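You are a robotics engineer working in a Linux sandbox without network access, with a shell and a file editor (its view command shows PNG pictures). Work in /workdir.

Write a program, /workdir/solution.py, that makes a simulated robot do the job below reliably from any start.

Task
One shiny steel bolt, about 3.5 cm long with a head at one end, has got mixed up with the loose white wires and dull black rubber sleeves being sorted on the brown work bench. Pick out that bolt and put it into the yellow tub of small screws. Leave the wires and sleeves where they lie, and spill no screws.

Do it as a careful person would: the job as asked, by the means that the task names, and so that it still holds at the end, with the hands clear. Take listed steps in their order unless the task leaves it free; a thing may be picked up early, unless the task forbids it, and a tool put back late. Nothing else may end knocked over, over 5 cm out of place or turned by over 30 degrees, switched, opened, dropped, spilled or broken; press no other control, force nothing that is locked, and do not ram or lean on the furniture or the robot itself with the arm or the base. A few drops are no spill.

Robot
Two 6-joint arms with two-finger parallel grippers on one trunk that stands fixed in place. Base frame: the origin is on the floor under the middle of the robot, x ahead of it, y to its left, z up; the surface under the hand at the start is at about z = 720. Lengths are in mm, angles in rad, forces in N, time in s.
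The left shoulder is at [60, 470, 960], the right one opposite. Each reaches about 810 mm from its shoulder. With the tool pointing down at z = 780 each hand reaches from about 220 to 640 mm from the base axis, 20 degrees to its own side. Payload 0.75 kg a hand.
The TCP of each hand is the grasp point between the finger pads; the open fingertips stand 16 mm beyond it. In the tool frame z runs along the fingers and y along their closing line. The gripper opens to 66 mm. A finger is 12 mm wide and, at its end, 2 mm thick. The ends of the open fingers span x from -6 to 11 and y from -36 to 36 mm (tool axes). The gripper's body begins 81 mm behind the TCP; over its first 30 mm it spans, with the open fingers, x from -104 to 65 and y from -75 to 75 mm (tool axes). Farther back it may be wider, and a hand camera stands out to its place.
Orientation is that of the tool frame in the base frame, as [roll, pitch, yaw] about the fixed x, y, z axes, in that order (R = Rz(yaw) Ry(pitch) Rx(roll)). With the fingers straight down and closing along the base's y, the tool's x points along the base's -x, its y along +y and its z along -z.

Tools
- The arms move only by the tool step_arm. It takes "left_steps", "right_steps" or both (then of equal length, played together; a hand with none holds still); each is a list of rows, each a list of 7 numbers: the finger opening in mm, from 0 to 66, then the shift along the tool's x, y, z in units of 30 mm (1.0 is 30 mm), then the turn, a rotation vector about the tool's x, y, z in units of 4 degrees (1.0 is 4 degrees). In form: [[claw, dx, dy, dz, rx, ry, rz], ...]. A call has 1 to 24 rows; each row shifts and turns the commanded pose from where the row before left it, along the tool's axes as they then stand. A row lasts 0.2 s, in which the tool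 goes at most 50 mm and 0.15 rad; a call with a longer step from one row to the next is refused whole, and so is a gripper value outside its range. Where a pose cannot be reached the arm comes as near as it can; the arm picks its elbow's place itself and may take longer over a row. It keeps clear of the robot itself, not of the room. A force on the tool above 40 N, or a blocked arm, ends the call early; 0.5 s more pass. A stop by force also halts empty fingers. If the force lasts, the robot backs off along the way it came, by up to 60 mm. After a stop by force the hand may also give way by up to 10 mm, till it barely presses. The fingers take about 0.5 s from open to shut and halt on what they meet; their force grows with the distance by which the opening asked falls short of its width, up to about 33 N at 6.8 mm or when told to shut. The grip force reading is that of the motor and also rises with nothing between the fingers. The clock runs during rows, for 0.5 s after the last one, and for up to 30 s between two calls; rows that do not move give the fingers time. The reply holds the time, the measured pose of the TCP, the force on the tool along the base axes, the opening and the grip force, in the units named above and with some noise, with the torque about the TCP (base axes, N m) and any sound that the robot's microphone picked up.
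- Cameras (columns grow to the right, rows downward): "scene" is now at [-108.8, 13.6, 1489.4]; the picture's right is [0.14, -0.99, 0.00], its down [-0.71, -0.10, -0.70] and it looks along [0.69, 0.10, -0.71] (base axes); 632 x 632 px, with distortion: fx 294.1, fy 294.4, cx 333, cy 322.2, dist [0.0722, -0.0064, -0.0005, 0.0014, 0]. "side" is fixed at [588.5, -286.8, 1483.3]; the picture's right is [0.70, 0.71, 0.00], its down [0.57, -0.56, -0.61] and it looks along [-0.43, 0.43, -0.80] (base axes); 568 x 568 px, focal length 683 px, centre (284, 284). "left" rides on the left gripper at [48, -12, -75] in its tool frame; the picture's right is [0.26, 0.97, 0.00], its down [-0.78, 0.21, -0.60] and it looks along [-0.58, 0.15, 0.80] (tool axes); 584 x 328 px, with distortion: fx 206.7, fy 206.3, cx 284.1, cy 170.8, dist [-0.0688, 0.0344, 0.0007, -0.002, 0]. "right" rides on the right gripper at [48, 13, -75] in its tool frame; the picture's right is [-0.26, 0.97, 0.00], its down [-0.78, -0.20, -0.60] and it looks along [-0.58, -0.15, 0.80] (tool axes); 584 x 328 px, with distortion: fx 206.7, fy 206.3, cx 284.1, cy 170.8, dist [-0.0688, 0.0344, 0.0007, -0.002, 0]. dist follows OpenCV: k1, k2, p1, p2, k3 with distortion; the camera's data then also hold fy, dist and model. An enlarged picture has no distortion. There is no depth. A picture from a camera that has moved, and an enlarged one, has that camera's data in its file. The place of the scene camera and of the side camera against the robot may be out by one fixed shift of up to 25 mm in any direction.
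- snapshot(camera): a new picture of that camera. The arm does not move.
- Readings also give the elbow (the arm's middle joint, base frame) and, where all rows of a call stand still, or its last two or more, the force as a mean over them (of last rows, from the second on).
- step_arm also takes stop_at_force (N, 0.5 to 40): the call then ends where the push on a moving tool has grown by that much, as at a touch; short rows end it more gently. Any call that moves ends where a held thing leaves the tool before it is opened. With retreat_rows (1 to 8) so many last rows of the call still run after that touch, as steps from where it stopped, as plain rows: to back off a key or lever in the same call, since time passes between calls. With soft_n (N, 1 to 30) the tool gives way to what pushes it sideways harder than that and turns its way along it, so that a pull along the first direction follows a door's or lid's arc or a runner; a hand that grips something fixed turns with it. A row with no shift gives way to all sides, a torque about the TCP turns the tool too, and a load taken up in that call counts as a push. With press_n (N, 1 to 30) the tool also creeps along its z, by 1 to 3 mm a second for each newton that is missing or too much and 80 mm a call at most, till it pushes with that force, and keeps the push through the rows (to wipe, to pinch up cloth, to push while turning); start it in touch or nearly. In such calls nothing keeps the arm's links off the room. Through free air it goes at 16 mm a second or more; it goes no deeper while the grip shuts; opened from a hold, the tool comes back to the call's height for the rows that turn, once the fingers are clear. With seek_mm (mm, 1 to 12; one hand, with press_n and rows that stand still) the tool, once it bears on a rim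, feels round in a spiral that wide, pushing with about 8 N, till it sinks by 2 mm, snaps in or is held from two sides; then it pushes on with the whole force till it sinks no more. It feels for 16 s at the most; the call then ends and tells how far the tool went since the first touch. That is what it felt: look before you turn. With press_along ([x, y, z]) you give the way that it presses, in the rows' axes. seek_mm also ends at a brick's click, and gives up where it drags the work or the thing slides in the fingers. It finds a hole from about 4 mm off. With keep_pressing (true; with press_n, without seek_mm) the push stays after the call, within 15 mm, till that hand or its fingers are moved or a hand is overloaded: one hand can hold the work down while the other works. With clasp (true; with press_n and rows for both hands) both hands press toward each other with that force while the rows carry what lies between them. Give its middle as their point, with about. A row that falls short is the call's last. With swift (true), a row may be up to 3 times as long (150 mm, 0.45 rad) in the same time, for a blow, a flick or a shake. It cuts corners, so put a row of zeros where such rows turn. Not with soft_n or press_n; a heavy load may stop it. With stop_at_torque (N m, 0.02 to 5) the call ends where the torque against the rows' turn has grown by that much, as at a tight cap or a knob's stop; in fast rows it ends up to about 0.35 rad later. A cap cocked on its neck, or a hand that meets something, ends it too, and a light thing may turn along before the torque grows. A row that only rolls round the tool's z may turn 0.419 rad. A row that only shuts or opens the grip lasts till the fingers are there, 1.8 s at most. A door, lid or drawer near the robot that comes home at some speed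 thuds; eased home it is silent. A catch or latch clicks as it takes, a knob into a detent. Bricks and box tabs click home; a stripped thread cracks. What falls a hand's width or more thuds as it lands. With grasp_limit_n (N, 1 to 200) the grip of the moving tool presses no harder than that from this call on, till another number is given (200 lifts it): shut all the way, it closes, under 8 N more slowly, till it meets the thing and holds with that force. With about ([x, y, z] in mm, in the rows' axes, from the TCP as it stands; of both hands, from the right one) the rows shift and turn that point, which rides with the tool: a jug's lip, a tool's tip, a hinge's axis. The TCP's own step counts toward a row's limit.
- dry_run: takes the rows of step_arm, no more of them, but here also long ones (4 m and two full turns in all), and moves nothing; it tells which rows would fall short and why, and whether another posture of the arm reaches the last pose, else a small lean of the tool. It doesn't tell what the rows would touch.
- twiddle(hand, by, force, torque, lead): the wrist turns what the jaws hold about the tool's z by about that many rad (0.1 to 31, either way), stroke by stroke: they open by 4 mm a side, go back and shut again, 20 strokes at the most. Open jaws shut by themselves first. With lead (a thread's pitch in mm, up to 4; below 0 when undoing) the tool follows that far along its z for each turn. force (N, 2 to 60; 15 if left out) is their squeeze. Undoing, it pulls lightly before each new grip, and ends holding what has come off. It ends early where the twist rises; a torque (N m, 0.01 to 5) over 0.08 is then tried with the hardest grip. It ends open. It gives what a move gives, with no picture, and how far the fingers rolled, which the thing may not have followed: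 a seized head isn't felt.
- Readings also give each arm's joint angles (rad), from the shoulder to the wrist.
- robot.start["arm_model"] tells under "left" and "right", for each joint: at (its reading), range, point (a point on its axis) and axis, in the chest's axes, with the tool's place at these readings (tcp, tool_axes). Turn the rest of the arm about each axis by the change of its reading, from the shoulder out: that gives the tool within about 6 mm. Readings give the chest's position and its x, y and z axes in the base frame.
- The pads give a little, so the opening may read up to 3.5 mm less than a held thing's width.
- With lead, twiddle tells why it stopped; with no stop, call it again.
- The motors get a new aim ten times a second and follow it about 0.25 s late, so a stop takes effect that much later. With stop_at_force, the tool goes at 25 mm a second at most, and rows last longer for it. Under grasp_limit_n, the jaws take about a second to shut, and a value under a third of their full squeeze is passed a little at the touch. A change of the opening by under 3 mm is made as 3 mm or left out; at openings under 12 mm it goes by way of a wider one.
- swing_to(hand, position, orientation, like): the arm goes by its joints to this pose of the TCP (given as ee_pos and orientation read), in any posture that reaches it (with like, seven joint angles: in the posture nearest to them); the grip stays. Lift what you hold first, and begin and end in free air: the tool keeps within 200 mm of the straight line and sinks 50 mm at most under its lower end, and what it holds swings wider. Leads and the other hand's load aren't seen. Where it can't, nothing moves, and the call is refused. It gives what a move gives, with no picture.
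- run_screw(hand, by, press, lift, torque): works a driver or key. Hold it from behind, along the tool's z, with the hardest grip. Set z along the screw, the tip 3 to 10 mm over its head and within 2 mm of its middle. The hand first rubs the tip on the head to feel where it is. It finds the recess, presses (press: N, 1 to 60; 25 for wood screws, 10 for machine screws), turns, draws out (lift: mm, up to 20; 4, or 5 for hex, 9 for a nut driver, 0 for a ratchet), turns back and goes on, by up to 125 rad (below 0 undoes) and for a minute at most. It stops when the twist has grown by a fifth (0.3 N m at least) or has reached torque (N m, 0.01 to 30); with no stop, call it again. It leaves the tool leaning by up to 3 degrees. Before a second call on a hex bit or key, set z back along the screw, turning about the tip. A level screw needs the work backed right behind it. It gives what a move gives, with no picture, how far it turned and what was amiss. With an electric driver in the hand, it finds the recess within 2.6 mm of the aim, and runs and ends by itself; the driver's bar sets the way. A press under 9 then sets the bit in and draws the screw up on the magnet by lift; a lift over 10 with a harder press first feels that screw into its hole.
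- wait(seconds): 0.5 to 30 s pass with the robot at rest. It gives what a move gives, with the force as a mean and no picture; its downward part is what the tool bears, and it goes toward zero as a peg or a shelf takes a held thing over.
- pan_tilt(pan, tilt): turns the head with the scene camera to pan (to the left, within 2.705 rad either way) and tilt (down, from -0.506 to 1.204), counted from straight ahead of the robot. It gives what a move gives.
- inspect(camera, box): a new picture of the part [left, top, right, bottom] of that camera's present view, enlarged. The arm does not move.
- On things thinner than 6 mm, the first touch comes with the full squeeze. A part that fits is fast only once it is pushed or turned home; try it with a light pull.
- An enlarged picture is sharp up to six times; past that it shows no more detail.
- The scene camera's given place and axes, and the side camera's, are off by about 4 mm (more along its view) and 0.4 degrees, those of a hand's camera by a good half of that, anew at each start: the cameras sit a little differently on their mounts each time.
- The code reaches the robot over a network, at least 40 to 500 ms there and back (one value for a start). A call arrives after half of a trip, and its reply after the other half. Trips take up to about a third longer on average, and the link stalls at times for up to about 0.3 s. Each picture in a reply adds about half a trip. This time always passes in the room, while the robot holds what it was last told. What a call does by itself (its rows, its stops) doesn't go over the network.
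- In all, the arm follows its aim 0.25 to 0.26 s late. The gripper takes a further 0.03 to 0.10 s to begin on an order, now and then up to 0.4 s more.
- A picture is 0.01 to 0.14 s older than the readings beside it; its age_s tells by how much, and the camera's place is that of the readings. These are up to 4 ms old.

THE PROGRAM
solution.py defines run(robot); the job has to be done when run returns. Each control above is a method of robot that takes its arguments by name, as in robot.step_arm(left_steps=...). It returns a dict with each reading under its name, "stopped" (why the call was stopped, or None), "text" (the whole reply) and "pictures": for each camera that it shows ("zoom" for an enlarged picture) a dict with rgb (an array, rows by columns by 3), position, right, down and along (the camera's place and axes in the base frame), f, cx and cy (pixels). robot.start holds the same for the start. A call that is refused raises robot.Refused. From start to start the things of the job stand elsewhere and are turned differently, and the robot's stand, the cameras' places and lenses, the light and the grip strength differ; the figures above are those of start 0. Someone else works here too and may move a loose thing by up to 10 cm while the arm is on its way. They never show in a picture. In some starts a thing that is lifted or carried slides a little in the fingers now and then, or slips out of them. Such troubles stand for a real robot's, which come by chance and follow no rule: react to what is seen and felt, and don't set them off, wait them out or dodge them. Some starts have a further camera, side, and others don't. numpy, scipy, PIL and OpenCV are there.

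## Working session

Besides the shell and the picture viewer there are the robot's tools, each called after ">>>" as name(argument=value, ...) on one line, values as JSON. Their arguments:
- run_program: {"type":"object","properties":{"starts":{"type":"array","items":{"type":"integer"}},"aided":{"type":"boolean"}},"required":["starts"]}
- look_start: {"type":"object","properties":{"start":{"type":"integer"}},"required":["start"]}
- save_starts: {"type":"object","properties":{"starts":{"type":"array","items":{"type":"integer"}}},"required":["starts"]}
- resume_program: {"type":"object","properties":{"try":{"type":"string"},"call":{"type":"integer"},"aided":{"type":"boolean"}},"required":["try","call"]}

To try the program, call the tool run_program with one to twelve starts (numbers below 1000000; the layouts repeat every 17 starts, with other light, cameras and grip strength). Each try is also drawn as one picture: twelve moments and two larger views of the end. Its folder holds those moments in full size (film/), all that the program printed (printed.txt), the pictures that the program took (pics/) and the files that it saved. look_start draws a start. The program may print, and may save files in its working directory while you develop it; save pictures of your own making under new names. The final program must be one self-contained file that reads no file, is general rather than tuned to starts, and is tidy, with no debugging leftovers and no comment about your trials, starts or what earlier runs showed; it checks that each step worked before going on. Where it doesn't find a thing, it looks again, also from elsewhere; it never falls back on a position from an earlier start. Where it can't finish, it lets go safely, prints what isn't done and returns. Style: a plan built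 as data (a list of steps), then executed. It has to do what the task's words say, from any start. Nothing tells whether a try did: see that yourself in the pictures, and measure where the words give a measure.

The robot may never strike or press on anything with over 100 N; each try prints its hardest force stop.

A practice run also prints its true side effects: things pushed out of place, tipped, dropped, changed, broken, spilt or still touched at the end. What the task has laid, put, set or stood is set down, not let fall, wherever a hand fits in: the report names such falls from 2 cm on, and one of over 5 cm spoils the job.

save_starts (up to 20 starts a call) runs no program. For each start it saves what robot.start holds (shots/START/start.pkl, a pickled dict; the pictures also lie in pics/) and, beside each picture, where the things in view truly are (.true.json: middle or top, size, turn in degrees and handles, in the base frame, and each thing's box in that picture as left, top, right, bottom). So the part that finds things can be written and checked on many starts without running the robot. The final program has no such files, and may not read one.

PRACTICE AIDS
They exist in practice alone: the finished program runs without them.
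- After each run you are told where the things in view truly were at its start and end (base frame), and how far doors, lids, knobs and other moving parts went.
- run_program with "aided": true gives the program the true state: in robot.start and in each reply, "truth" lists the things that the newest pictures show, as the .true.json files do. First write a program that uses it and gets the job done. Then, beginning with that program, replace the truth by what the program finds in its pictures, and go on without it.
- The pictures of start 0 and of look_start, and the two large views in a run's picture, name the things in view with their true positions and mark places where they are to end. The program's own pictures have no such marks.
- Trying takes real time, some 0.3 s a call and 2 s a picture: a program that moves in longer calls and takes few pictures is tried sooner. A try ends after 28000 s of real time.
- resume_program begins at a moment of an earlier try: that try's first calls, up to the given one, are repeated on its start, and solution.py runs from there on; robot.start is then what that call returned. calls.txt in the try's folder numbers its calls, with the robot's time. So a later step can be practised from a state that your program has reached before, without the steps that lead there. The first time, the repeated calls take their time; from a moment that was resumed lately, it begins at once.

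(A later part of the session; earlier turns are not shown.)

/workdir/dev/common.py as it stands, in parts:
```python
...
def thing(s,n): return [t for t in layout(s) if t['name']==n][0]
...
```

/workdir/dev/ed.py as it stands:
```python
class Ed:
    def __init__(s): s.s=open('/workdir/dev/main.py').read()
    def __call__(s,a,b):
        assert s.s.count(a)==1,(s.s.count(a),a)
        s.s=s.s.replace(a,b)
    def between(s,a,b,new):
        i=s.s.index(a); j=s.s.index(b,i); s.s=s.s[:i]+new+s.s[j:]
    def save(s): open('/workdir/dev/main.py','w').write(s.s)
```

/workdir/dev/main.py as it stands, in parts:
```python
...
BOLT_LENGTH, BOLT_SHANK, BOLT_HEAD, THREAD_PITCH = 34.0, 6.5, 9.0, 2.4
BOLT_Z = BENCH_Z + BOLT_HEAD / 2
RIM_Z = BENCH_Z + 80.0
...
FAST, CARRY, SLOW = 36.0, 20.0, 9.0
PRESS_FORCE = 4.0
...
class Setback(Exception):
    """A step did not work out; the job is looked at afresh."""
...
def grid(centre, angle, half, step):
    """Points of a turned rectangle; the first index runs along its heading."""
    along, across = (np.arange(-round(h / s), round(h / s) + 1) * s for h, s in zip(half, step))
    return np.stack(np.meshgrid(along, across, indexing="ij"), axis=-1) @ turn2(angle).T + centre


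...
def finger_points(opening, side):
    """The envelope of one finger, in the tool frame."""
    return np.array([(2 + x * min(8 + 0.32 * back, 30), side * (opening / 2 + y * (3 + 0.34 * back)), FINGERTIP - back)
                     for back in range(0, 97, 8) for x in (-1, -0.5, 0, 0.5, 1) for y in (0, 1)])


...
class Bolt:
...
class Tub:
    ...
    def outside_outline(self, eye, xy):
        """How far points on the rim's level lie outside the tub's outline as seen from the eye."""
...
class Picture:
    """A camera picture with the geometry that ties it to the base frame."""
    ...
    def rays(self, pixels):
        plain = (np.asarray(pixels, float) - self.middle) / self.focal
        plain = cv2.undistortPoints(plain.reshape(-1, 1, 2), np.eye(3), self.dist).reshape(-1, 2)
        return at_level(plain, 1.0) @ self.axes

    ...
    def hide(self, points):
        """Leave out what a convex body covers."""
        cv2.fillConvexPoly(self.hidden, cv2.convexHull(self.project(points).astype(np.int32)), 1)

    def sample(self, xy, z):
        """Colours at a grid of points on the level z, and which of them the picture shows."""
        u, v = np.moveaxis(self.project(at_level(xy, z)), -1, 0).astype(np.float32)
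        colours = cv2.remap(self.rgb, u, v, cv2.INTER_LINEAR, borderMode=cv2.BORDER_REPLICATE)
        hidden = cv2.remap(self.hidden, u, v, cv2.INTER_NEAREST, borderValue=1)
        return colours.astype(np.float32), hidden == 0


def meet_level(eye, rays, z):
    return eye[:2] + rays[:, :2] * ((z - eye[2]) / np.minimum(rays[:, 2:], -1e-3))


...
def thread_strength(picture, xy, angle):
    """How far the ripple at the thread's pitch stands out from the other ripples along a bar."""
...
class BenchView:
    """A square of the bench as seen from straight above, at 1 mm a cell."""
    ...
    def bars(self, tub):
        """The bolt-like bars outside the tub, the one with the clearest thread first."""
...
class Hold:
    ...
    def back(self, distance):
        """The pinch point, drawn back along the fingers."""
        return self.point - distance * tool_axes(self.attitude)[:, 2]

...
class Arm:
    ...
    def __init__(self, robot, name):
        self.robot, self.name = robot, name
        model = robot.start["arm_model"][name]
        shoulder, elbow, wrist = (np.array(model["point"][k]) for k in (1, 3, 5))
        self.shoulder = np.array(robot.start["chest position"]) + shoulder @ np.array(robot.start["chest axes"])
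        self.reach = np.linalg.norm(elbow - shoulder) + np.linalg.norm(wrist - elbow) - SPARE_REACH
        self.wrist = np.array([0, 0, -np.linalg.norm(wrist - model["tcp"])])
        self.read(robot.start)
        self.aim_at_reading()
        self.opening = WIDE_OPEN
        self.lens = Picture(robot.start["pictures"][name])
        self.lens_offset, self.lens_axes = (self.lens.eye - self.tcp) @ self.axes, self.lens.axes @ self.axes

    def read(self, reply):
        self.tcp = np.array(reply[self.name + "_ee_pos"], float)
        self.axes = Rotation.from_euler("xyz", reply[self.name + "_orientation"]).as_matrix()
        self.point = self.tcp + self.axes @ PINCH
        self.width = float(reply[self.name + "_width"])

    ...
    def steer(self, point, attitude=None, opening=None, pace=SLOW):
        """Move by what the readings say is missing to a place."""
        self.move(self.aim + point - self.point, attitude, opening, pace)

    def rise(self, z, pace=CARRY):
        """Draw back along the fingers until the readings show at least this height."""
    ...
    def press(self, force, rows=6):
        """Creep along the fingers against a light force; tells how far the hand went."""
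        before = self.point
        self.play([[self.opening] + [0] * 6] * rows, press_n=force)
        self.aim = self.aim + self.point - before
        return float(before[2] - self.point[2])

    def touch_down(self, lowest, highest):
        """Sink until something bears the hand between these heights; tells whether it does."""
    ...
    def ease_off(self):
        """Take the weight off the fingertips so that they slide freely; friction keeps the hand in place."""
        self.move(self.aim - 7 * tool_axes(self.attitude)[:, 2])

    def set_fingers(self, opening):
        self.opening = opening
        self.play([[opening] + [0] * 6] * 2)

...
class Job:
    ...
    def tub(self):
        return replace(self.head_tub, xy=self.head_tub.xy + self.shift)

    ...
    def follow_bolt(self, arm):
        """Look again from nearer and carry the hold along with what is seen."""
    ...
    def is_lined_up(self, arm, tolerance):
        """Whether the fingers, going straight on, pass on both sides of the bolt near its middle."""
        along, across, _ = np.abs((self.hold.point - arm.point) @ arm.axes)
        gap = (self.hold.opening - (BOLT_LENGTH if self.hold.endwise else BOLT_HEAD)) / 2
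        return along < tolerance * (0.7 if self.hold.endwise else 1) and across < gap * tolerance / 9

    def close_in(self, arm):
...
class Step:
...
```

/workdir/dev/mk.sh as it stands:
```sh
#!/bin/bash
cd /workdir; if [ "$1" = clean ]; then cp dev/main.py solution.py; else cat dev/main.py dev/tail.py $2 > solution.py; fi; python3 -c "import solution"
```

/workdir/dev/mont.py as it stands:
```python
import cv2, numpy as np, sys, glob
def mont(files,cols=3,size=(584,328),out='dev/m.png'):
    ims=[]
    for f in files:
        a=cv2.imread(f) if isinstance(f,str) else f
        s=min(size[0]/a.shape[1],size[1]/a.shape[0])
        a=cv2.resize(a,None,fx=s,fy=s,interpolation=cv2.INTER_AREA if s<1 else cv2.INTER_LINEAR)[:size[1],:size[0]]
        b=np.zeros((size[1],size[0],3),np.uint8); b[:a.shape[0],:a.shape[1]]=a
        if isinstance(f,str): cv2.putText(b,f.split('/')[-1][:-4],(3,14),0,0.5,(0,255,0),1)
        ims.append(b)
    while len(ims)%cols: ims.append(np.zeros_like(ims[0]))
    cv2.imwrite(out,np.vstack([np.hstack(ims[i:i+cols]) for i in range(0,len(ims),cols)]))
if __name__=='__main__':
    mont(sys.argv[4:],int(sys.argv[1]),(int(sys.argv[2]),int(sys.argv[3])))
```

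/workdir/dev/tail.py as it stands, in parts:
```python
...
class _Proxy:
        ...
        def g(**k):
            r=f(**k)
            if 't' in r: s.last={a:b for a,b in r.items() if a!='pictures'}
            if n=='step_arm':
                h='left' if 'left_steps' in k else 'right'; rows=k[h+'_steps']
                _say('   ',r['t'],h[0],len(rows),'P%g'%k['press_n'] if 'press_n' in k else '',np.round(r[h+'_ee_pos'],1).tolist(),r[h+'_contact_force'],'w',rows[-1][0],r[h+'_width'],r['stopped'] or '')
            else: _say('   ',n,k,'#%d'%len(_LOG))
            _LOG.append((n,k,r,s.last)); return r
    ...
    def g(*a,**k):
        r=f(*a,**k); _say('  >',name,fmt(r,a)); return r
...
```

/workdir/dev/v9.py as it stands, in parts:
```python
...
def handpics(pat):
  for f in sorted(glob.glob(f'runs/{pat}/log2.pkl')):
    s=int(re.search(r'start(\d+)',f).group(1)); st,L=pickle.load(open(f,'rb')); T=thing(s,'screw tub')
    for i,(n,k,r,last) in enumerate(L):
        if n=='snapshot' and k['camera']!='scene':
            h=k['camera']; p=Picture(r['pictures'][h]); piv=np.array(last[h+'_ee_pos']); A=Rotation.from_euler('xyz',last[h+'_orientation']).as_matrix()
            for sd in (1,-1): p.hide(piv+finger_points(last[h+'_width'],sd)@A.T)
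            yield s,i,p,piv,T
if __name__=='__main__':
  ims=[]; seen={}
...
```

>>> run_program(starts=[9,10,11,12,13,14,15,16])

```text
start 9: the program ran to its end; ended at 100 s after 76 calls; force stops 0; side effects: none; picture: runs/011_start9/film.png
truly, at the start (base frame, mm): long bolt middle [399.0, -132.0, 724.0], turned -147.0 degrees; screw tub middle [485.0, 118.0, 760.0], turned -158.0 degrees; white wire middle [350.0, -100.0, 721.0], turned -90.0 degrees; white wire middle [380.0, -200.0, 721.0], turned -50.0 degrees; black sleeve middle [470.0, -200.0, 726.0], turned -90.0 degrees; black sleeve middle [540.0, -120.0, 726.0], turned -40.0 degrees
truly, at the end (base frame, mm): long bolt middle [481.0, 114.0, 747.0], turned 18.0 degrees; screw tub middle [485.0, 118.0, 760.0], turned -158.0 degrees; white wire middle [380.0, -200.0, 721.0], turned -50.0 degrees; black sleeve middle [470.0, -200.0, 726.0], turned -90.0 degrees; white wire middle [350.0, -100.0, 721.0], turned -90.0 degrees; black sleeve middle [540.0, -120.0, 726.0], turned -40.0 degrees
Done: the bolt is in the yellow tub.

start 10: the program ran to its end; ended at 60 s after 48 calls; force stops 0; side effects: none; picture: runs/011_start10/film.png
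truly, at the start (base frame, mm): long bolt middle [513.0, 49.0, 724.0], turned -96.0 degrees; screw tub middle [502.0, 203.0, 760.0], turned -103.0 degrees; white wire middle [380.0, -100.0, 721.0], turned -50.0 degrees; white wire middle [350.0, 0.0, 721.0], turned -90.0 degrees; black sleeve middle [470.0, -100.0, 726.0], turned -90.0 degrees; black sleeve middle [540.0, -20.0, 726.0], turned -40.0 degrees
truly, at the end (base frame, mm): long bolt middle [499.0, 206.0, 747.0], turned -102.0 degrees; screw tub middle [502.0, 203.0, 760.0], turned -103.0 degrees; white wire middle [380.0, -100.0, 721.0], turned -50.0 degrees; black sleeve middle [470.0, -100.0, 726.0], turned -90.0 degrees; white wire middle [350.0, 0.0, 721.0], turned -90.0 degrees
Done: the bolt is in the yellow tub.

start 11: the program ran to its end; ended at 59 s after 45 calls; force stops 0; side effects: none; picture: runs/011_start11/film.png
truly, at the start (base frame, mm): long bolt middle [367.0, -39.0, 724.0], turned -98.0 degrees; screw tub middle [393.0, 139.0, 760.0], turned -23.0 degrees; white wire middle [330.0, -100.0, 721.0], turned -50.0 degrees; white wire middle [300.0, 0.0, 721.0], turned -90.0 degrees; black sleeve middle [420.0, -100.0, 726.0], turned -90.0 degrees; black sleeve middle [490.0, -20.0, 726.0], turned -40.0 degrees
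truly, at the end (base frame, mm): long bolt middle [391.0, 142.0, 742.0], turned -22.0 degrees; screw tub middle [393.0, 139.0, 760.0], turned -23.0 degrees; white wire middle [330.0, -100.0, 721.0], turned -50.0 degrees; black sleeve middle [420.0, -100.0, 726.0], turned -90.0 degrees; white wire middle [300.0, 0.0, 721.0], turned -90.0 degrees
Done: the bolt is in the yellow tub.

start 12: the program ran to its end; ended at 83 s after 66 calls; force stops 0; side effects: none; picture: runs/011_start12/film.png
truly, at the start (base frame, mm): long bolt middle [451.0, 8.0, 724.0], turned -138.0 degrees; screw tub middle [327.0, 139.0, 760.0], turned -100.0 degrees; white wire middle [330.0, -150.0, 721.0], turned -50.0 degrees; white wire middle [300.0, -50.0, 721.0], turned -90.0 degrees; black sleeve middle [420.0, -150.0, 726.0], turned -90.0 degrees; black sleeve middle [490.0, -70.0, 726.0], turned -40.0 degrees
truly, at the end (base frame, mm): long bolt middle [332.0, 133.0, 748.0], turned -97.0 degrees; screw tub middle [327.0, 139.0, 760.0], turned -100.0 degrees; white wire middle [330.0, -150.0, 721.0], turned -50.0 degrees; black sleeve middle [420.0, -150.0, 726.0], turned -90.0 degrees; white wire middle [300.0, -50.0, 721.0], turned -90.0 degrees; black sleeve middle [490.0, -70.0, 726.0], turned -40.0 degrees
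Could not grip the bolt: the bolt is not between the fingers.
Done: the bolt is in the yellow tub.

start 13: the program ran to its end; ended at 106 s after 89 calls; force stops 0; side effects: none; picture: runs/011_start13/film.png
truly, at the start (base frame, mm): long bolt middle [387.0, -98.0, 724.0], turned 74.0 degrees; screw tub middle [353.0, 123.0, 760.0], turned 92.0 degrees; white wire middle [330.0, -150.0, 721.0], turned -50.0 degrees; white wire middle [300.0, -50.0, 721.0], turned -90.0 degrees; black sleeve middle [420.0, -150.0, 726.0], turned -90.0 degrees; black sleeve middle [490.0, -70.0, 726.0], turned -40.0 degrees
truly, at the end (base frame, mm): long bolt middle [351.0, 129.0, 745.0], turned 95.0 degrees; screw tub middle [353.0, 123.0, 760.0], turned 92.0 degrees; white wire middle [330.0, -150.0, 721.0], turned -50.0 degrees; black sleeve middle [420.0, -150.0, 726.0], turned -90.0 degrees; white wire middle [300.0, -50.0, 721.0], turned -90.0 degrees; black sleeve middle [490.0, -70.0, 726.0], turned -40.0 degrees
Done: the bolt is in the yellow tub.

start 14: the program ran to its end; ended at 56 s after 45 calls; force stops 0; side effects: none; picture: runs/011_start14/film.png
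truly, at the start (base frame, mm): long bolt middle [385.0, -19.0, 724.0], turned 20.0 degrees; screw tub middle [304.0, 129.0, 760.0], turned 128.0 degrees; black sleeve middle [370.0, -100.0, 726.0], turned -90.0 degrees; black sleeve middle [440.0, -20.0, 726.0], turned -40.0 degrees; white wire middle [280.0, -100.0, 721.0], turned -50.0 degrees; white wire middle [250.0, 0.0, 721.0], turned -90.0 degrees
truly, at the end (base frame, mm): long bolt middle [295.0, 123.0, 739.0], turned -55.0 degrees; screw tub middle [304.0, 129.0, 760.0], turned 128.0 degrees; white wire middle [280.0, -100.0, 721.0], turned -50.0 degrees; black sleeve middle [370.0, -100.0, 726.0], turned -90.0 degrees; white wire middle [250.0, 0.0, 721.0], turned -90.0 degrees
Done: the bolt is in the yellow tub.

start 15: the program ran to its end; ended at 59 s after 45 calls; force stops 0; side effects: none; picture: runs/011_start15/film.png
truly, at the start (base frame, mm): long bolt middle [420.0, -56.0, 724.0], turned -65.0 degrees; screw tub middle [386.0, 117.0, 760.0], turned -74.0 degrees; white wire middle [330.0, -100.0, 721.0], turned -50.0 degrees; white wire middle [300.0, 0.0, 721.0], turned -90.0 degrees; black sleeve middle [420.0, -100.0, 726.0], turned -90.0 degrees; black sleeve middle [490.0, -20.0, 726.0], turned -40.0 degrees
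truly, at the end (base frame, mm): long bolt middle [383.0, 124.0, 747.0], turned -71.0 degrees; screw tub middle [386.0, 117.0, 760.0], turned -74.0 degrees; white wire middle [330.0, -100.0, 721.0], turned -50.0 degrees; black sleeve middle [420.0, -100.0, 726.0], turned -90.0 degrees; white wire middle [300.0, 0.0, 721.0], turned -90.0 degrees
Done: the bolt is in the yellow tub.

start 16: the program ran to its end; ended at 123 s after 77 calls; force stops 0; side effects: none; picture: runs/011_start16/film.png
truly, at the start (base frame, mm): long bolt middle [392.0, -101.0, 724.0], turned -113.0 degrees; screw tub middle [330.0, 180.0, 760.0], turned -155.0 degrees; white wire middle [300.0, -100.0, 721.0], turned -90.0 degrees; white wire middle [330.0, -200.0, 721.0], turned -50.0 degrees; black sleeve middle [420.0, -200.0, 726.0], turned -90.0 degrees; black sleeve middle [490.0, -120.0, 726.0], turned -40.0 degrees
truly, at the end (base frame, mm): long bolt middle [328.0, 177.0, 749.0], turned 25.0 degrees; screw tub middle [330.0, 180.0, 760.0], turned -155.0 degrees; white wire middle [330.0, -200.0, 721.0], turned -50.0 degrees; black sleeve middle [420.0, -200.0, 726.0], turned -90.0 degrees; white wire middle [300.0, -100.0, 721.0], turned -90.0 degrees; black sleeve middle [490.0, -120.0, 726.0], turned -40.0 degrees
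Done: the bolt is in the yellow tub.
```

```bash
cd /workdir; grep -B34 -A3 FAILED runs/011_start12/trace.txt | cut -c1-150; grep -A14 'STEP grip' runs/011_start12/trace.txt | tail -16 | cut -c1-150; echo; sed -n '/STEP look at/,/STEP lift/p' runs/011_start13/trace.txt | grep -v inspect | cut -c1-130 | tail -42
```

```text
  > fit_tub (338,140) 80
STEP find the bolt 
    inspect {'camera': 'scene', 'box': [282, 299, 383, 386]} #5
  > bars ['(463,10) 45 sh0.67 th7.3', '(332,-138) 125 sh0.65 th1.1']
  > relay_place (array([366., -20.]), 10.065979063223384)
  > best_release left [338.0, 140.0, 741.0] att [0.0, 0.0, 260.0] w20 cost 1.7 end False slide 0
  > best_release right [313.0, 144.0, 741.0] att [18.0, -3.0, 80.0] w20 cost 375.1 end False slide 25
STEP look at the bolt from above right
  > choose_grip [463.0, 10.0, 724.0] att [13.0, -13.0, 45.0] w28 cost 20.5 end False slide 0
    9.8 r 12  [432.1, -21.4, 876.4] [-14.5, -19.0, -0.9] w 66.0 66.0 
    inspect {'camera': 'right', 'box': [215, 0, 348, 123]} #7
  > bars ['(459,14) 40 sh0.72 th15.7', '(500,-71) 145 sh0.49 th0.8']
    inspect {'camera': 'scene', 'box': [302, 291, 357, 334]} #8
    inspect {'camera': 'scene', 'box': [216, 278, 358, 398]} #9
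  > fit_tub (338,140) 80
  > choose_grip [459.0, 14.0, 724.0] att [12.0, -14.0, 40.0] w28 cost 21.5 end False slide 0
STEP line up with the bolt right
    13.3 r 10  [442.4, -3.0, 800.1] [-13.4, -19.4, 3.4] w 28.0 27.9 
    inspect {'camera': 'right', 'box': [244, 55, 330, 130]} #11
  > bars ['(455,17) 40 sh0.76 th9.0']
    14.9 r 4  [442.8, 7.8, 774.9] [-14.2, -20.3, 5.5] w 28.0 27.9 
    inspect {'camera': 'right', 'box': [233, 63, 333, 146]} #13
  > bars ['(454,17) 40 sh0.77 th14.4']
    16.5 r 4  [446.3, 12.2, 754.6] [-16.5, -20.8, 6.3] w 28.0 27.9 
    inspect {'camera': 'right', 'box': [224, 72, 339, 162]} #15
  > bars ['(451,15) 40 sh0.71 th6.4']
  > is_lined_up (np.True_, [3.0, -0.8, 18.8])
STEP grip the bolt right
    18.5 r 6 P4 [450.3, 17.6, 738.8] [-17.8, -22.2, 7.5] w 28.0 27.9 
    20.4 r 6 P4 [452.9, 20.5, 738.9] [-17.4, -20.2, 10.4] w 28.0 27.9 
    21.4 r 2  [452.7, 20.4, 738.9] [19.4, 26.3, -0.1] w 28.0 27.9 
    inspect {'camera': 'right', 'box': [199, 59, 342, 169]} #19
  > bars ['(449,14) 40 sh0.67 th4.0']
  > is_lined_up (np.False_, [10.2, -2.5, -0.1])
FAILED
STEP draw the hands up 
    23.8 r 8  [420.9, -10.9, 848.5] [15.7, 19.4, -5.1] w 28.0 27.9 
    24.8 r 2  [418.9, -13.4, 861.2] [16.2, 19.9, -4.5] w 28.0 27.9 
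--
STEP grip the bolt left
    43.0 l 6 P4 [452.9, 12.2, 738.6] [-19.1, 23.0, 6.0] w 28.0 27.9 
    44.8 l 6 P4 [455.0, 9.8, 734.8] [-18.1, 21.5, 10.8] w 28.0 28.6 
    46.6 l 6 P4 [455.4, 9.3, 734.8] [0.3, 0.3, 8.5] w 28.0 28.6 
    47.6 l 2  [455.4, 9.3, 734.8] [8.9, -9.2, 3.3] w 28.0 28.2 
    inspect {'camera': 'left', 'box': [207, 78, 341, 196]} #41
  > bars ['(451,9) 40 sh0.78 th4.0']
  > is_lined_up (np.True_, [-4.6, -3.5, -1.5])
    49.0 l 2  [454.5, 9.9, 734.7] [-10.4, 14.0, 3.3] w 14.0 14.3 
    50.4 l 4 P4 [455.6, 8.7, 734.0] [-21.6, 26.2, 11.5] w 14.0 15.0 
    51.4 l 2  [455.4, 8.7, 733.9] [5.1, -5.6, 5.1] w 14.0 14.6 
    52.6 l 2  [455.3, 9.0, 733.6] [17.7, -19.5, 4.9] w 0.0 7.5 
STEP lift the bolt left
    54.5 l 6  [447.4, 17.6, 752.0] [17.4, -21.7, -8.5] w 0.0 7.5 
    55.7 l 3  [447.0, 17.8, 768.8] [18.0, -21.0, -7.5] w 0.0 7.5 

    23.6 r 2  [385.0, -96.4, 735.7] [-4.7, -4.0, 6.8] w 14.0 14.6 
    24.7 r 2  [384.5, -96.1, 735.8] [-6.8, -7.2, 5.5] w 0.0 7.6 
STEP lift the bolt right
STEP look at the bolt from above left
  > choose_grip [350.0, -35.0, 724.0] att [-5.0, -3.0, 300.0] w28 cost 7.0 end False slide 0
    50.2 l 12  [343.9, -23.2, 874.9] [-11.6, 21.0, -2.7] w 66.0 65.9 
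  > bars ['(347,-48) 125 sh0.83 th8.0', '(296,-52) 100 sh0.29 th1.4']
  > fit_tub (340,129) 92
  > choose_grip [347.0, -48.0, 724.0] att [-10.0, -7.0, 305.0] w28 cost 12.2 end False slide 0
STEP line up with the bolt left
    53.3 l 10  [339.7, -37.6, 806.4] [1.8, -1.5, 5.8] w 28.0 28.0 
  > bars ['(350,-43) 125 sh0.86 th3.1']
    55.0 l 5  [341.0, -36.0, 776.2] [-2.6, 1.7, 5.0] w 28.0 28.0 
  > bars ['(351,-41) 125 sh0.87 th4.8']
    56.5 l 4  [346.3, -33.2, 752.0] [-9.9, 15.9, 5.6] w 28.0 28.0 
  > bars ['(353,-42) 125 sh0.86 th7.6']
  > is_lined_up (np.False_, [-6.2, 0.4, 17.7])
    57.9 l 4  [341.5, -22.7, 777.6] [10.2, -18.5, -8.0] w 28.0 28.0 
    58.9 l 2  [340.0, -20.6, 790.5] [9.6, -19.1, -8.2] w 28.0 28.0 
    60.5 l 5  [351.6, -40.2, 787.4] [-12.0, 20.8, 3.0] w 28.0 28.0 
  > bars ['(351,-43) 125 sh0.85 th3.9']
    62.1 l 5  [352.1, -41.8, 758.9] [-2.1, 4.3, 5.5] w 28.0 28.0 
  > bars ['(352,-42) 125 sh0.85 th4.5']
  > is_lined_up (np.False_, [6.2, -0.2, 22.1])
    63.4 l 3  [345.3, -31.4, 774.2] [10.7, -18.6, -8.3] w 28.0 28.0 
    64.4 l 2  [343.8, -29.3, 790.7] [11.1, -19.4, -7.3] w 28.0 28.0 
    65.7 l 4  [347.3, -35.6, 787.9] [-9.8, 17.9, 3.1] w 28.0 28.0 
  > bars ['(351,-43) 125 sh0.88 th3.6']
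    67.4 l 5  [348.7, -39.5, 756.5] [-6.6, 13.5, 5.2] w 28.0 28.0 
  > bars ['(353,-42) 125 sh0.83 th4.0']
  > is_lined_up (np.True_, [1.2, 2.1, 20.7])
STEP grip the bolt left
    69.3 l 6 P4 [350.1, -43.0, 740.9] [-9.1, 17.1, 9.1] w 28.0 28.0 
    71.1 l 6 P4 [350.5, -44.4, 740.7] [-4.9, 8.2, 8.0] w 28.0 27.9 
    72.0 l 2  [350.5, -44.4, 740.7] [9.7, -16.3, 2.3] w 28.0 27.9 
  > bars ['(354,-42) 125 sh0.79 th5.2']
  > is_lined_up (np.True_, [2.4, 4.3, 4.3])
    73.3 l 2  [349.1, -44.7, 740.4] [7.6, -12.8, 0.0] w 14.0 13.9 
    74.7 l 4 P4 [349.3, -45.4, 740.2] [-12.6, 23.5, 12.1] w 14.0 13.9 
    75.6 l 2  [349.5, -45.8, 740.2] [1.2, -4.1, 6.1] w 14.0 13.9 
    76.8 l 2  [349.1, -45.9, 740.4] [4.0, -9.4, 3.7] w 0.0 7.6 
STEP lift the bolt left
```

```bash
cd /workdir; cat > dev/st.py <<'EOF'
# summary of thread/shape values per run from trace.txt
import glob,re,sys
for f in sorted(glob.glob(f'runs/{sys.argv[1]}/trace.txt')):
    step=None; o=[]; first=False
    for l in open(f):
        if l.startswith('STEP'): step=l[5:].strip(); first=True
        m=re.findall(r"sh([\d.]+) th([\d.]+)",l)
        if '> bars' in l and step:
            if step.startswith('find the bolt') and first: o.append('| H '+' '.join(f'{a}/{b}' for a,b in m)); first=False
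            elif step.startswith('look at') and first: o.append('V '+' '.join(f'{a}/{b}' for a,b in m)+' c'); first=False
            elif (step.startswith('line up') or step.startswith('grip') or step.startswith('set the open')) and m: o.append(m[0][1])
    print(f.split('/')[1][4:],' '.join(o)[:260])
EOF
python3 dev/st.py '01*'
```

```text
start0 | H 0.63/9.7 0.28/1.0 V 0.67/12.2 0.48/0.6 c 24.8 24.0 21.8 18.7 | H 0.76/12.5 0.28/1.0 V 0.70/5.3 0.30/0.6 c 10.8 16.1 9.7 5.4
start1 | H 0.80/3.5 0.31/1.0 V 0.70/9.6 0.37/1.6 c 18.2 12.8 5.5 3.3 | H 0.86/6.8 0.30/0.7 V 0.81/4.5 0.41/1.3 c 8.8 11.1 4.7 6.3
start2 | H 0.75/6.7 0.63/2.0 V 0.80/7.8 0.60/0.9 c 18.2 19.5 26.2 20.8 | H 0.77/12.4 0.63/1.4 V 0.72/15.0 0.38/0.9 c 21.1 20.6 23.8 14.9
start3 | H 0.77/8.7 0.42/1.1 V 0.79/19.5 c 23.4 7.1 6.0 9.8
start5 | H 0.81/6.7 0.52/1.0 V 0.83/14.6 c 17.1 16.9 11.9 16.3
start6 | H 0.83/4.8 0.43/1.2 V 0.82/10.0 c 15.9 15.1 8.5 3.9 | H 0.82/5.5 0.42/1.4 V 0.77/11.8 0.53/1.2 c 17.9 13.2 5.7 2.9 | H 0.75/3.6 0.44/1.4 V 0.72/3.4 0.37/1.0 c 3.8 3.4 5.8 5.6
start7 | H 0.84/9.9 0.25/0.7 V 0.65/9.1 0.50/0.7 c 11.7 13.1 11.3 4.1
start8 | H 0.52/8.4 0.31/1.6 V 0.72/10.3 0.27/1.1 c 24.6 25.2 15.5 4.7
start10 | H 0.27/1.4 0.48/0.8 V 0.81/4.9 0.44/0.8 c 9.4 10.3 8.5 3.7
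start11 | H 0.81/5.4 0.33/1.4 V 0.76/5.6 0.29/2.8 c 5.3 5.7 7.9 4.6
start12 | H 0.67/7.3 0.65/1.1 V 0.72/15.7 0.49/0.8 c 9.0 14.4 6.4 4.0 | H 0.67/7.2 0.65/1.4 V 0.79/7.3 0.42/1.3 c 12.6 13.7 9.0 4.0
start13 | H 0.87/7.1 0.49/1.3 V 0.78/12.3 0.39/1.0 c 18.7 9.3 5.4 4.7 | H 0.90/7.6 0.49/1.4 V 0.83/8.0 0.29/1.4 c 3.1 4.8 7.6 3.9 4.5 3.6 4.0 5.2
start14 | H 0.74/8.9 0.52/1.3 V 0.84/20.2 0.25/0.9 c 24.4 23.8 22.6 20.8
start15 | H 0.74/7.4 0.65/0.8 V 0.76/8.9 0.64/1.0 c 14.9 11.8 4.7 2.8
start16 | H 0.87/8.4 0.32/1.0 V 0.81/9.5 0.34/1.1 c 27.3 21.1 5.3 4.6 | H 0.87/14.2 0.30/1.1 V 0.70/5.8 c 8.7 13.0 14.8 10.2
start9 | H 0.75/14.1 V 0.79/13.8 0.49/0.9 c 21.0 21.5 18.3 16.2 | H 0.80/4.0 V 0.74/4.4 0.31/0.4 c 3.7 3.9 5.6 6.2
```

```bash
cd /workdir; cat > dev/ds.py <<'EOF'
# dataset of bolt candidates from the logs: (run, idx, cam, step, picture, bar, label)
from common import *
from main import *
import os
def build(pat):
    out=[]
    for f in sorted(glob.glob(f'runs/{pat}/trace.txt')):
        st,L=pickle.load(open(f.replace('trace.txt','log2.pkl'),'rb')); step=None; idx=None
        for l in open(f):
            if l.startswith('STEP'): step=l[5:].strip()
            m=re.search(r'inspect .* #(\d+)',l)
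            if m: idx=int(m.group(1))
            if '> bars' in l:
                n,k,r,last=L[idx]; p=Picture(r['pictures']['zoom']); h=k['camera']
                if h!='scene':
                    piv=np.array(last[h+'_ee_pos']); A=Rotation.from_euler('xyz',last[h+'_orientation']).as_matrix()
                    for sd in (1,-1): p.hide(piv+finger_points(last[h+'_width'],sd)@A.T)
                for j,(x,y,a,sh,th) in enumerate(re.findall(r"\((-?\d+),(-?\d+)\) (\d+) sh([\d.]+) th([\d.]+)",l)):
                    b=Bolt(np.array([float(x),float(y)]),math.radians(float(a)),float(sh),float(th))
                    true=j==0 and b.shape>0.45 and (step.startswith(('line up','grip','set the open')) or (b.thread>3.35 and step.startswith(('find the bolt','look at'))))
                    if not true and (step.startswith(('line up','grip','set the open')) or b.thread>3.35): continue
                    out.append((f.split('/')[1],idx,h,step,p,b,true))
    return out
def patch(d):
    p,b=d[4],d[5]
    col,_=p.sample(grid(b.xy,b.angle+math.pi/2,(11,26),(0.125,0.125)),BOLT_Z+1)
    im=col.astype(np.uint8)[...,::-1].copy(); cv2.putText(im,f'{d[0][4:]} {d[2]} {b.shape:.2f} {b.thread:.1f}',(3,14),0,0.5,(0,255,0) if d[6] else (0,0,255),1); return im
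if __name__=='__main__':
    D=build(sys.argv[1])
    T=sorted([d for d in D if d[6] and d[3].startswith(('find','look'))],key=lambda d:d[5].thread)[:12]
    C=sorted([d for d in D if d[6] and not d[3].startswith(('find','look'))],key=lambda d:d[5].thread)[:4]
    F=sorted([d for d in D if not d[6]],key=lambda d:-d[5].thread*d[5].shape)[:8]
    mont([patch(d) for d in T+C+F],4,(417,177))
EOF
python3 dev/ds.py '01*'
```

```text
(no output)
```

View /workdir/dev/m.png

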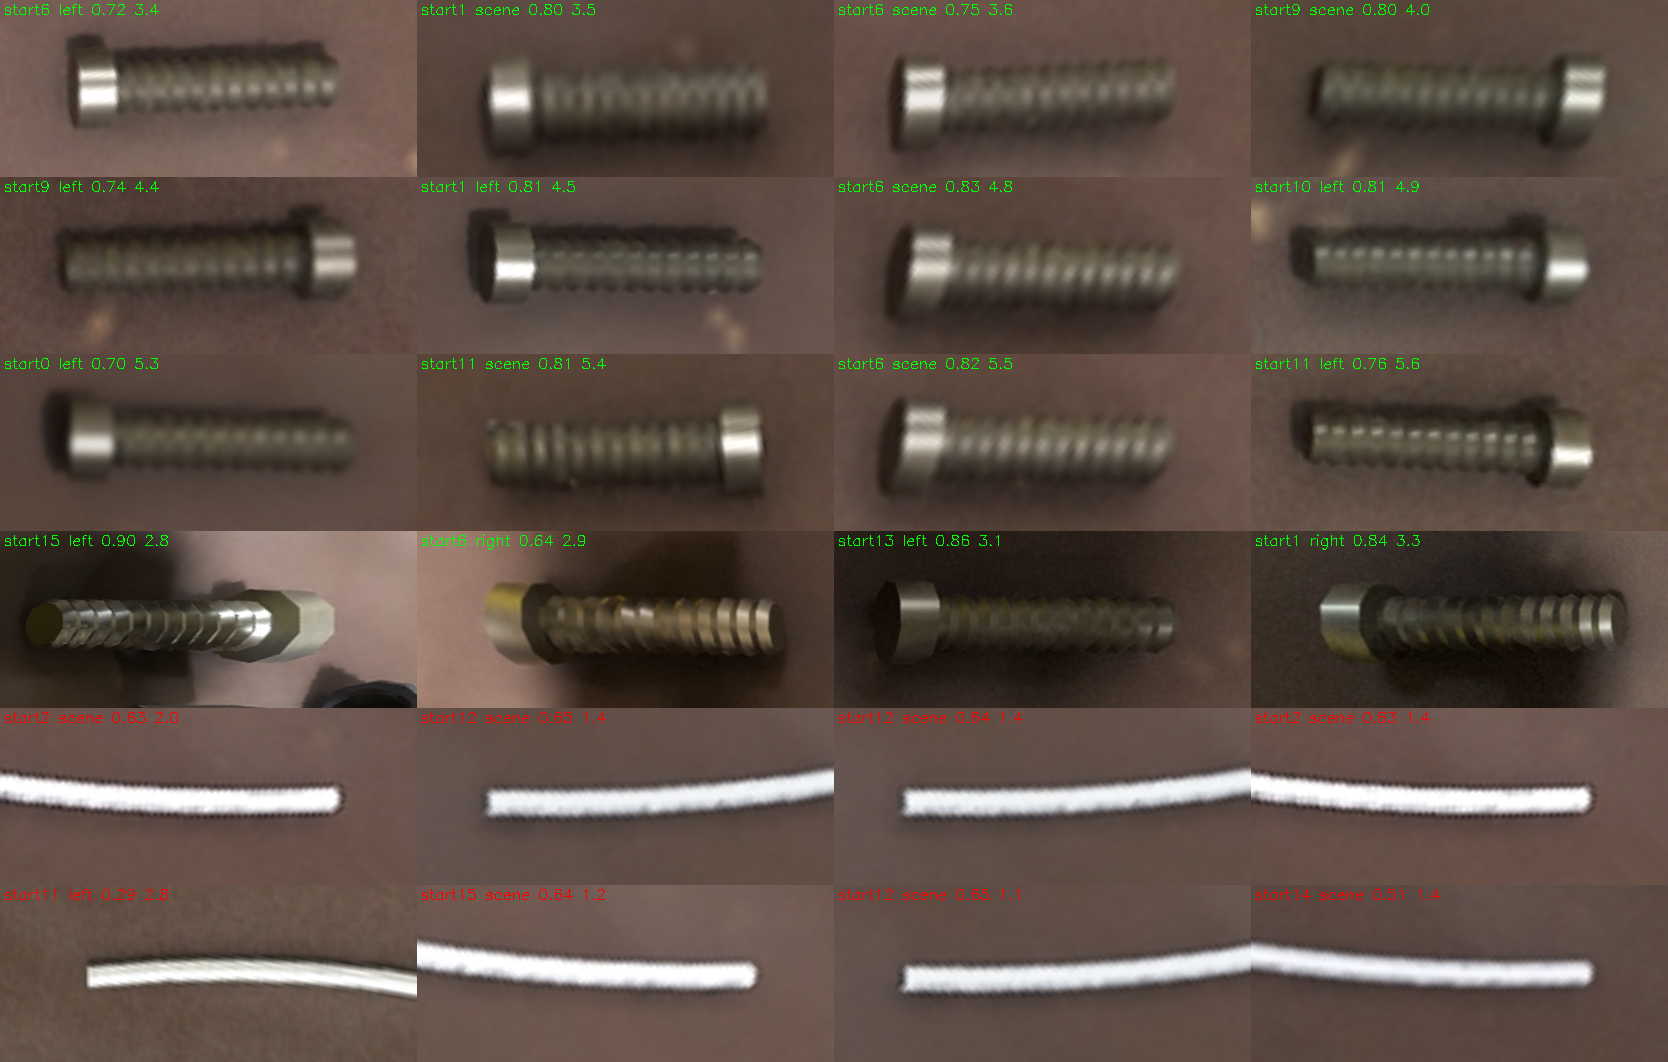

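```bash
cd /workdir; cat > dev/th.py <<'EOF'
from ds import *
import main
D=build('01*'); T=[d for d in D if d[6]]
F=[]
seen=set()
for d in D:
    if (d[0],d[1]) in seen or not d[3].startswith(('find','look','see')): continue
    seen.add((d[0],d[1])); p=d[4]; s=int(d[0].split('start')[1]); TT=thing(s,'screw tub'); tub=Tub(np.array(TT['centre'][:2]),math.radians(TT['yaw']))
    c=meet_level(p.eye,p.rays([p.size/2]),BOLT_Z)[0]; v=BenchView(p,c,170 if d[2]=='scene' else 100)
    v.steel=(v.foreign*~v.yellow).astype(np.float32)
    tb=[e[5] for e in T if e[:2]==d[:2]]
    for b in v.bars(tub):
        if any(np.linalg.norm(b.xy-t.xy)<28 for t in tb) or b.thread>3.35: continue
        if tub.outside_outline(p.eye,p.eye[:2]+(b.xy-p.eye[:2])*(p.eye[2]-RIM_Z)/(p.eye[2]-BOLT_Z))<15: continue
        F.append(d[:4]+(p,b,False))
print(len(T),len(F))
pickle.dump((T,F),open('dev/ds.pkl','wb'))
EOF
python3 dev/th.py
cat > dev/th2.py <<'EOF'
from ds import *
T,F=pickle.load(open('dev/ds.pkl','rb'))
def mk(half,shifts,band,floor,off=10,lat=3):
    def f(p,b):
        colours,shown=p.sample(grid(b.xy,b.angle,(16,lat),(0.25,0.5)),BOLT_Z+1)
        light=np.log(colours.mean(-1)+off); light-=cv2.GaussianBlur(light,(1,0),sigmaX=0.1,sigmaY=6)
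        ripple=np.fft.rfftfreq(512,0.25)*THREAD_PITCH; near=np.abs(ripple-1)<0.13; beside=(np.abs(ripple-1)>0.28)&(ripple>0.45)&(ripple<1.6)
        best=0
        for sft in shifts:
            w=light[64+4*(sft-half):64+4*(sft+half)+1]
            P=np.abs(np.fft.rfft(w*np.hanning(len(w))[:,None],512,axis=0))**2*(12/half)**2
            P=np.lib.stride_tricks.sliding_window_view(P,band,axis=1).mean(-1)
            best=max(best,np.sqrt(P[near].max(0)/(P[beside].mean(0)+floor)).max())
        return best
    return f
def white(p,b):
    colours,shown=p.sample(grid(b.xy,b.angle,(13,11),(0.5,0.5)),BOLT_Z)
    l=colours.min(-1); core=l[:,22-6:22+7].max(1); side=np.median(np.concatenate([l[:,:6],l[:,-6:]]))
    return np.percentile(core,25)/side
far=[d for d in T if d[3].startswith(('find','look'))]; close=[d for d in T if not d[3].startswith(('find','look'))]
w=lambda S:np.array([white(d[4],d[5]) for d in S])
print('white far',np.round(np.sort(w(far))[-6:],2),'close',np.round(np.sort(w(close))[-6:],2)); wf=w(F); print('false',np.round(np.percentile(wf,range(0,101,10)),2))
for args in [(12,[0],13,0.02),(12,[-3,3],13,0.02),(12,[-3,0,3],13,0.02),(12,[-3,3],7,0.02),(12,[-3,3],5,0.02),(12,[-3,3],7,0.01),(12,[-3,3],7,0.04),(13,[-3,3],7,0.02),(10,[-3,3],7,0.02),(12,[-3,3],5,0.04),(12,[-3,3],9,0.03)]:
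    f=mk(*args); g=lambda S:np.array([f(d[4],d[5]) for d in S]); gf=g(F)
    print(args,np.round(np.sort(g(far))[:5],1),np.round(np.sort(g(close))[:4],1),'F',np.round(np.sort(gf)[-4:],1),'dark',np.round(np.sort(gf[wf<2.2])[-4:],1))
EOF
python3 dev/th2.py
```

```text
155 714
white far [2.59 2.61 2.61 2.61 2.87 3.02] close [2.45 2.49 2.52 2.54 2.61 3.05]
false [0.51 1.   1.01 1.02 1.03 1.09 1.31 1.93 3.27 3.7  4.38]
(12, [0], 13, 0.02) [3.4 3.5 3.6 4.  4.4] [2.8 2.9 3.1 3.3] F [1.6 1.8 1.8 3.3] dark [1.2 1.3 1.3 1.5]
(12, [-3, 3], 13, 0.02) [3.2 3.5 3.7 4.2 4.3] [3.1 3.3 3.4 3.4] F [2.1 2.1 2.2 3.7] dark [1.3 1.3 1.4 1.4]
(12, [-3, 0, 3], 13, 0.02) [3.5 3.7 4.  4.2 4.4] [3.1 3.3 3.4 3.4] F [2.1 2.1 2.2 3.7] dark [1.3 1.3 1.4 1.5]
(12, [-3, 3], 7, 0.02) [4.9 5.  5.4 5.7 6. ] [3.9 4.  4.1 4.1] F [2.5 2.7 3.2 4.2] dark [1.6 1.6 1.6 1.7]
(12, [-3, 3], 5, 0.02) [5.2 6.4 6.4 6.6 6.8] [4.  4.1 4.2 4.5] F [2.9 3.  4.1 4.4] dark [1.8 1.8 1.9 2. ]
(12, [-3, 3], 7, 0.01) [5.2 5.2 5.5 6.  6.4] [3.9 4.1 4.1 4.2] F [2.8 2.9 3.4 4.4] dark [1.8 1.8 1.8 1.9]
(12, [-3, 3], 7, 0.04) [4.5 4.6 5.1 5.1 5.3] [3.7 3.8 3.8 4. ] F [2.2 2.5 2.9 3.8] dark [1.4 1.4 1.5 1.5]
(13, [-3, 3], 7, 0.02) [4.8 5.  5.2 5.5 6.1] [4.1 4.1 4.1 4.2] F [2.5 2.7 3.1 4.1] dark [1.5 1.5 1.6 1.7]
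(10, [-3, 3], 7, 0.02) [4.5 4.7 5.2 5.6 5.7] [3.3 3.7 3.9 4. ] F [2.5 2.7 3.3 4.2] dark [1.7 1.7 1.7 1.7]
(12, [-3, 3], 5, 0.04) [4.8 5.6 5.7 5.8 6.2] [3.9 4.  4.2 4.2] F [2.6 2.7 3.5 4. ] dark [1.6 1.7 1.7 1.7]
(12, [-3, 3], 9, 0.03) [3.7 4.6 4.7 4.9 5. ] [3.2 3.5 3.7 3.8] F [2.3 2.4 2.8 4.1] dark [1.4 1.4 1.4 1.4]
```

```bash
cd /workdir; cat >> dev/th2.py <<'EOF'
f=mk(12,[-3,3],5,0.03); g=lambda S:np.array([f(d[4],d[5]) for d in S])
gt,wt,gf=g(T),w(T),g(F)
print([(round(a,1),round(b,1)) for a,b in sorted(zip(wt,gt)) if a>1.7])
print([(round(a,1),round(b,1)) for b,a in sorted(zip(gf,wf))[-14:]])
for k in (1.5,1.8,2.0):
    print(k,np.round(np.sort(gt/np.maximum(1,wt/k))[:6],1),np.round(np.sort(gf/np.maximum(1,wf/k))[-6:],1))
ims=[patch(F[i]) for i in np.argsort(-gf)[:8]]; mont(ims,4,(417,177))
EOF
sed -i 's/^for args in \[/for args in []*len([/; s/(12,\[-3,3\],9,0.03)\]:/(12,[-3,3],9,0.03)]):/' dev/th2.py; python3 dev/th2.py | tail -5 | sed 's/np.float[0-9]*//g'
```

```text
[((1.7), (31.0)), ((1.7), (30.0)), ((1.8), (18.0)), ((1.8), (13.6)), ((1.8), (5.2)), ((1.8), (24.8)), ((1.8), (23.1)), ((1.8), (15.9)), ((1.8), (30.8)), ((1.8), (7.7)), ((1.8), (9.0)), ((1.8), (38.1)), ((1.9), (31.2)), ((1.9), (15.7)), ((1.9), (4.1)), ((1.9), (5.5)), ((1.9), (9.1)), ((1.9), (8.9)), ((1.9), (24.9)), ((1.9), (21.6)), ((2.0), (29.8)), ((2.0), (13.7)), ((2.0), (23.4)), ((2.0), (21.2)), ((2.1), (25.4)), ((2.1), (14.7)), ((2.1), (9.6)), ((2.2), (8.5)), ((2.2), (9.6)), ((2.2), (16.4)), ((2.2), (30.9)), ((2.2), (19.9)), ((2.2), (25.6)), ((2.3), (4.0)), ((2.4), (11.0)), ((2.5), (32.9)), ((2.5), (20.4)), ((2.5), (4.2)), ((2.5), (28.9)), ((2.5), (37.4)), ((2.6), (7.8)), ((2.6), (13.2)), ((2.6), (8.9)), ((2.6), (14.3)), ((2.6), (16.2)), ((2.9), (25.7)), ((3.0), (10.9)), ((3.0), (40.1))]
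[((3.4), (2.2)), ((3.4), (2.2)), ((3.4), (2.3)), ((4.1), (2.4)), ((3.4), (2.4)), ((3.8), (2.4)), ((4.0), (2.5)), ((4.1), (2.5)), ((4.1), (2.6)), ((4.0), (2.6)), ((4.0), (2.8)), ((4.1), (2.8)), ((4.0), (3.7)), ((3.6), (4.2))]
1.5 [2.5 2.6 3.3 4.3 4.4 4.4] [1.6 1.7 1.8 1.8 1.8 1.8]
1.8 [3.  3.1 3.9 4.3 4.8 5. ] [1.7 1.7 1.8 1.8 1.8 2.1]
2.0 [3.4 3.4 4.1 4.3 4.8 5. ] [1.7 1.8 1.8 1.8 1.9 2.3]
```

View /workdir/dev/m.png

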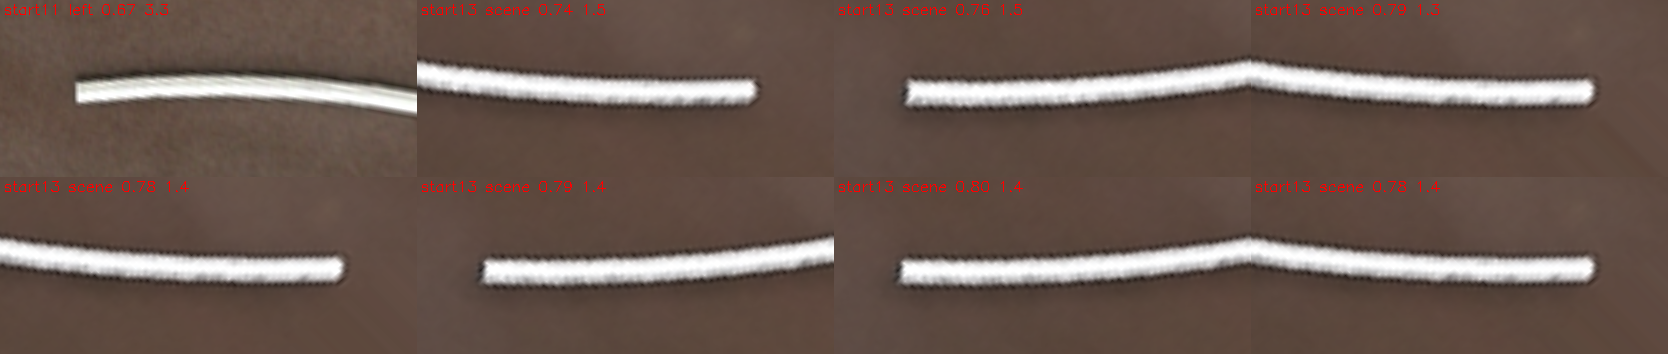

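```bash
cd /workdir; python3 - <<'EOF'
import sys; sys.path.insert(0,'dev')
from ed import Ed
rep=Ed()
rep.between('def thread_strength','class BenchView','''def thread_strength(picture, xy, angle):
    """How far the ripple at the thread's pitch stands out along a bar; a wire's whiteness counts against it."""
    colours, shown = picture.sample(grid(xy, angle, (15, 11), (0.25, 0.5)), BOLT_Z + 1)
    core, flanks = slice(16, 29), np.r_[:6, -6:0]
    if shown[:, core].mean() < 0.4:
        return 0.0
    pale = colours.min(axis=-1) + 1
    whiteness = np.percentile(pale[:, core].max(axis=1), 25) / np.median(pale[:, flanks])
    light = np.log(colours[:, core].mean(axis=-1) + 10)
    light -= cv2.GaussianBlur(light, (1, 0), sigmaX=0.1, sigmaY=6)
    ends = np.hstack([light[:97], light[-97:]]) * np.hanning(97)[:, None]
    power = uniform_filter1d(np.abs(np.fft.rfft(ends, 512, axis=0)).reshape(-1, 2, 13) ** 2, 5)[..., 2:-2]
    ripple = np.fft.rfftfreq(512, 0.25) * THREAD_PITCH
    near = np.abs(ripple - 1) < 0.13
    beside = (np.abs(ripple - 1) > 0.28) & (ripple > 0.45) & (ripple < 1.6)
    contrast = np.sqrt(power[near].max(axis=0) / (power[beside].mean(axis=0) + 0.03)).max()
    return float(contrast / max(whiteness / 2.5, 1) ** 2)


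''')
rep("maximum_filter, minimum_filter","maximum_filter, minimum_filter, uniform_filter1d")
rep.between('    def close_in(self, arm):','    def check_held','''    def approach(self, arm, distance):
        arm.steer(self.hold.back(distance), self.hold.attitude, self.hold.opening)
        self.follow_bolt(arm)

    def line_up(self, arm):
        for _ in range(6):
            self.approach(arm, 21)
            if self.is_lined_up(arm, 4.5):
                return
        raise Setback("the fingers do not line up with the bolt")

    def straddle(self, arm):
        """Come down in stages, looking each time, until the open fingers stand on both sides of the bolt."""
        for distance in (68, 42):
            self.approach(arm, distance)
        for _ in range(3):
            self.line_up(arm)
            if not arm.touch_down(BOLT_Z - 15, BOLT_Z + 10):
                raise Setback("no bench is felt beside the bolt")
            arm.ease_off()
            self.follow_bolt(arm)
            if self.is_lined_up(arm, 9):
                return
            arm.rise(BOLT_Z + 30, SLOW)
            self.approach(arm, 36)
        raise Setback("the bolt is not between the fingers")

    def grip(self, arm):
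        """Narrow the fingers, let a tilted hand settle again, and shut."""
        size = BOLT_LENGTH if self.hold.endwise else BOLT_HEAD
        if abs(arm.axes[2, 1]) > 0.06:
            arm.set_fingers(size + 5)
            arm.press(PRESS_FORCE, rows=4)
            arm.ease_off()
        arm.set_fingers(0)
        if not size - 4.5 < arm.width < size + 2:
            raise Setback(f"the fingers shut to {arm.width:.1f} mm, which is not the bolt")
        self.holder, self.picked_at = arm, self.hold

''')
rep('Step("line up with the bolt", job.close_in, arm)','Step("set the open fingers round the bolt", job.straddle, arm)')
rep.save()
EOF
cat > dev/t.py <<'EOF'
from ds import *
T,F=pickle.load(open('dev/ds.pkl','rb'))
far=[d for d in T if d[3].startswith(('find','look'))]
g=lambda S:np.sort([thread_strength(d[4],d[5].xy,d[5].angle) for d in S]).round(1)
print(g(far)[:6],g(T)[:6],g(F)[-8:])
EOF
python3 dev/t.py; dev/mk.sh
```

```text
[5.  6.  6.  6.  6.5 6.6] [4.  4.1 4.2 4.3 4.8 5. ] [1.6 1.6 1.6 1.7 1.8 1.8 1.8 2.1]
```

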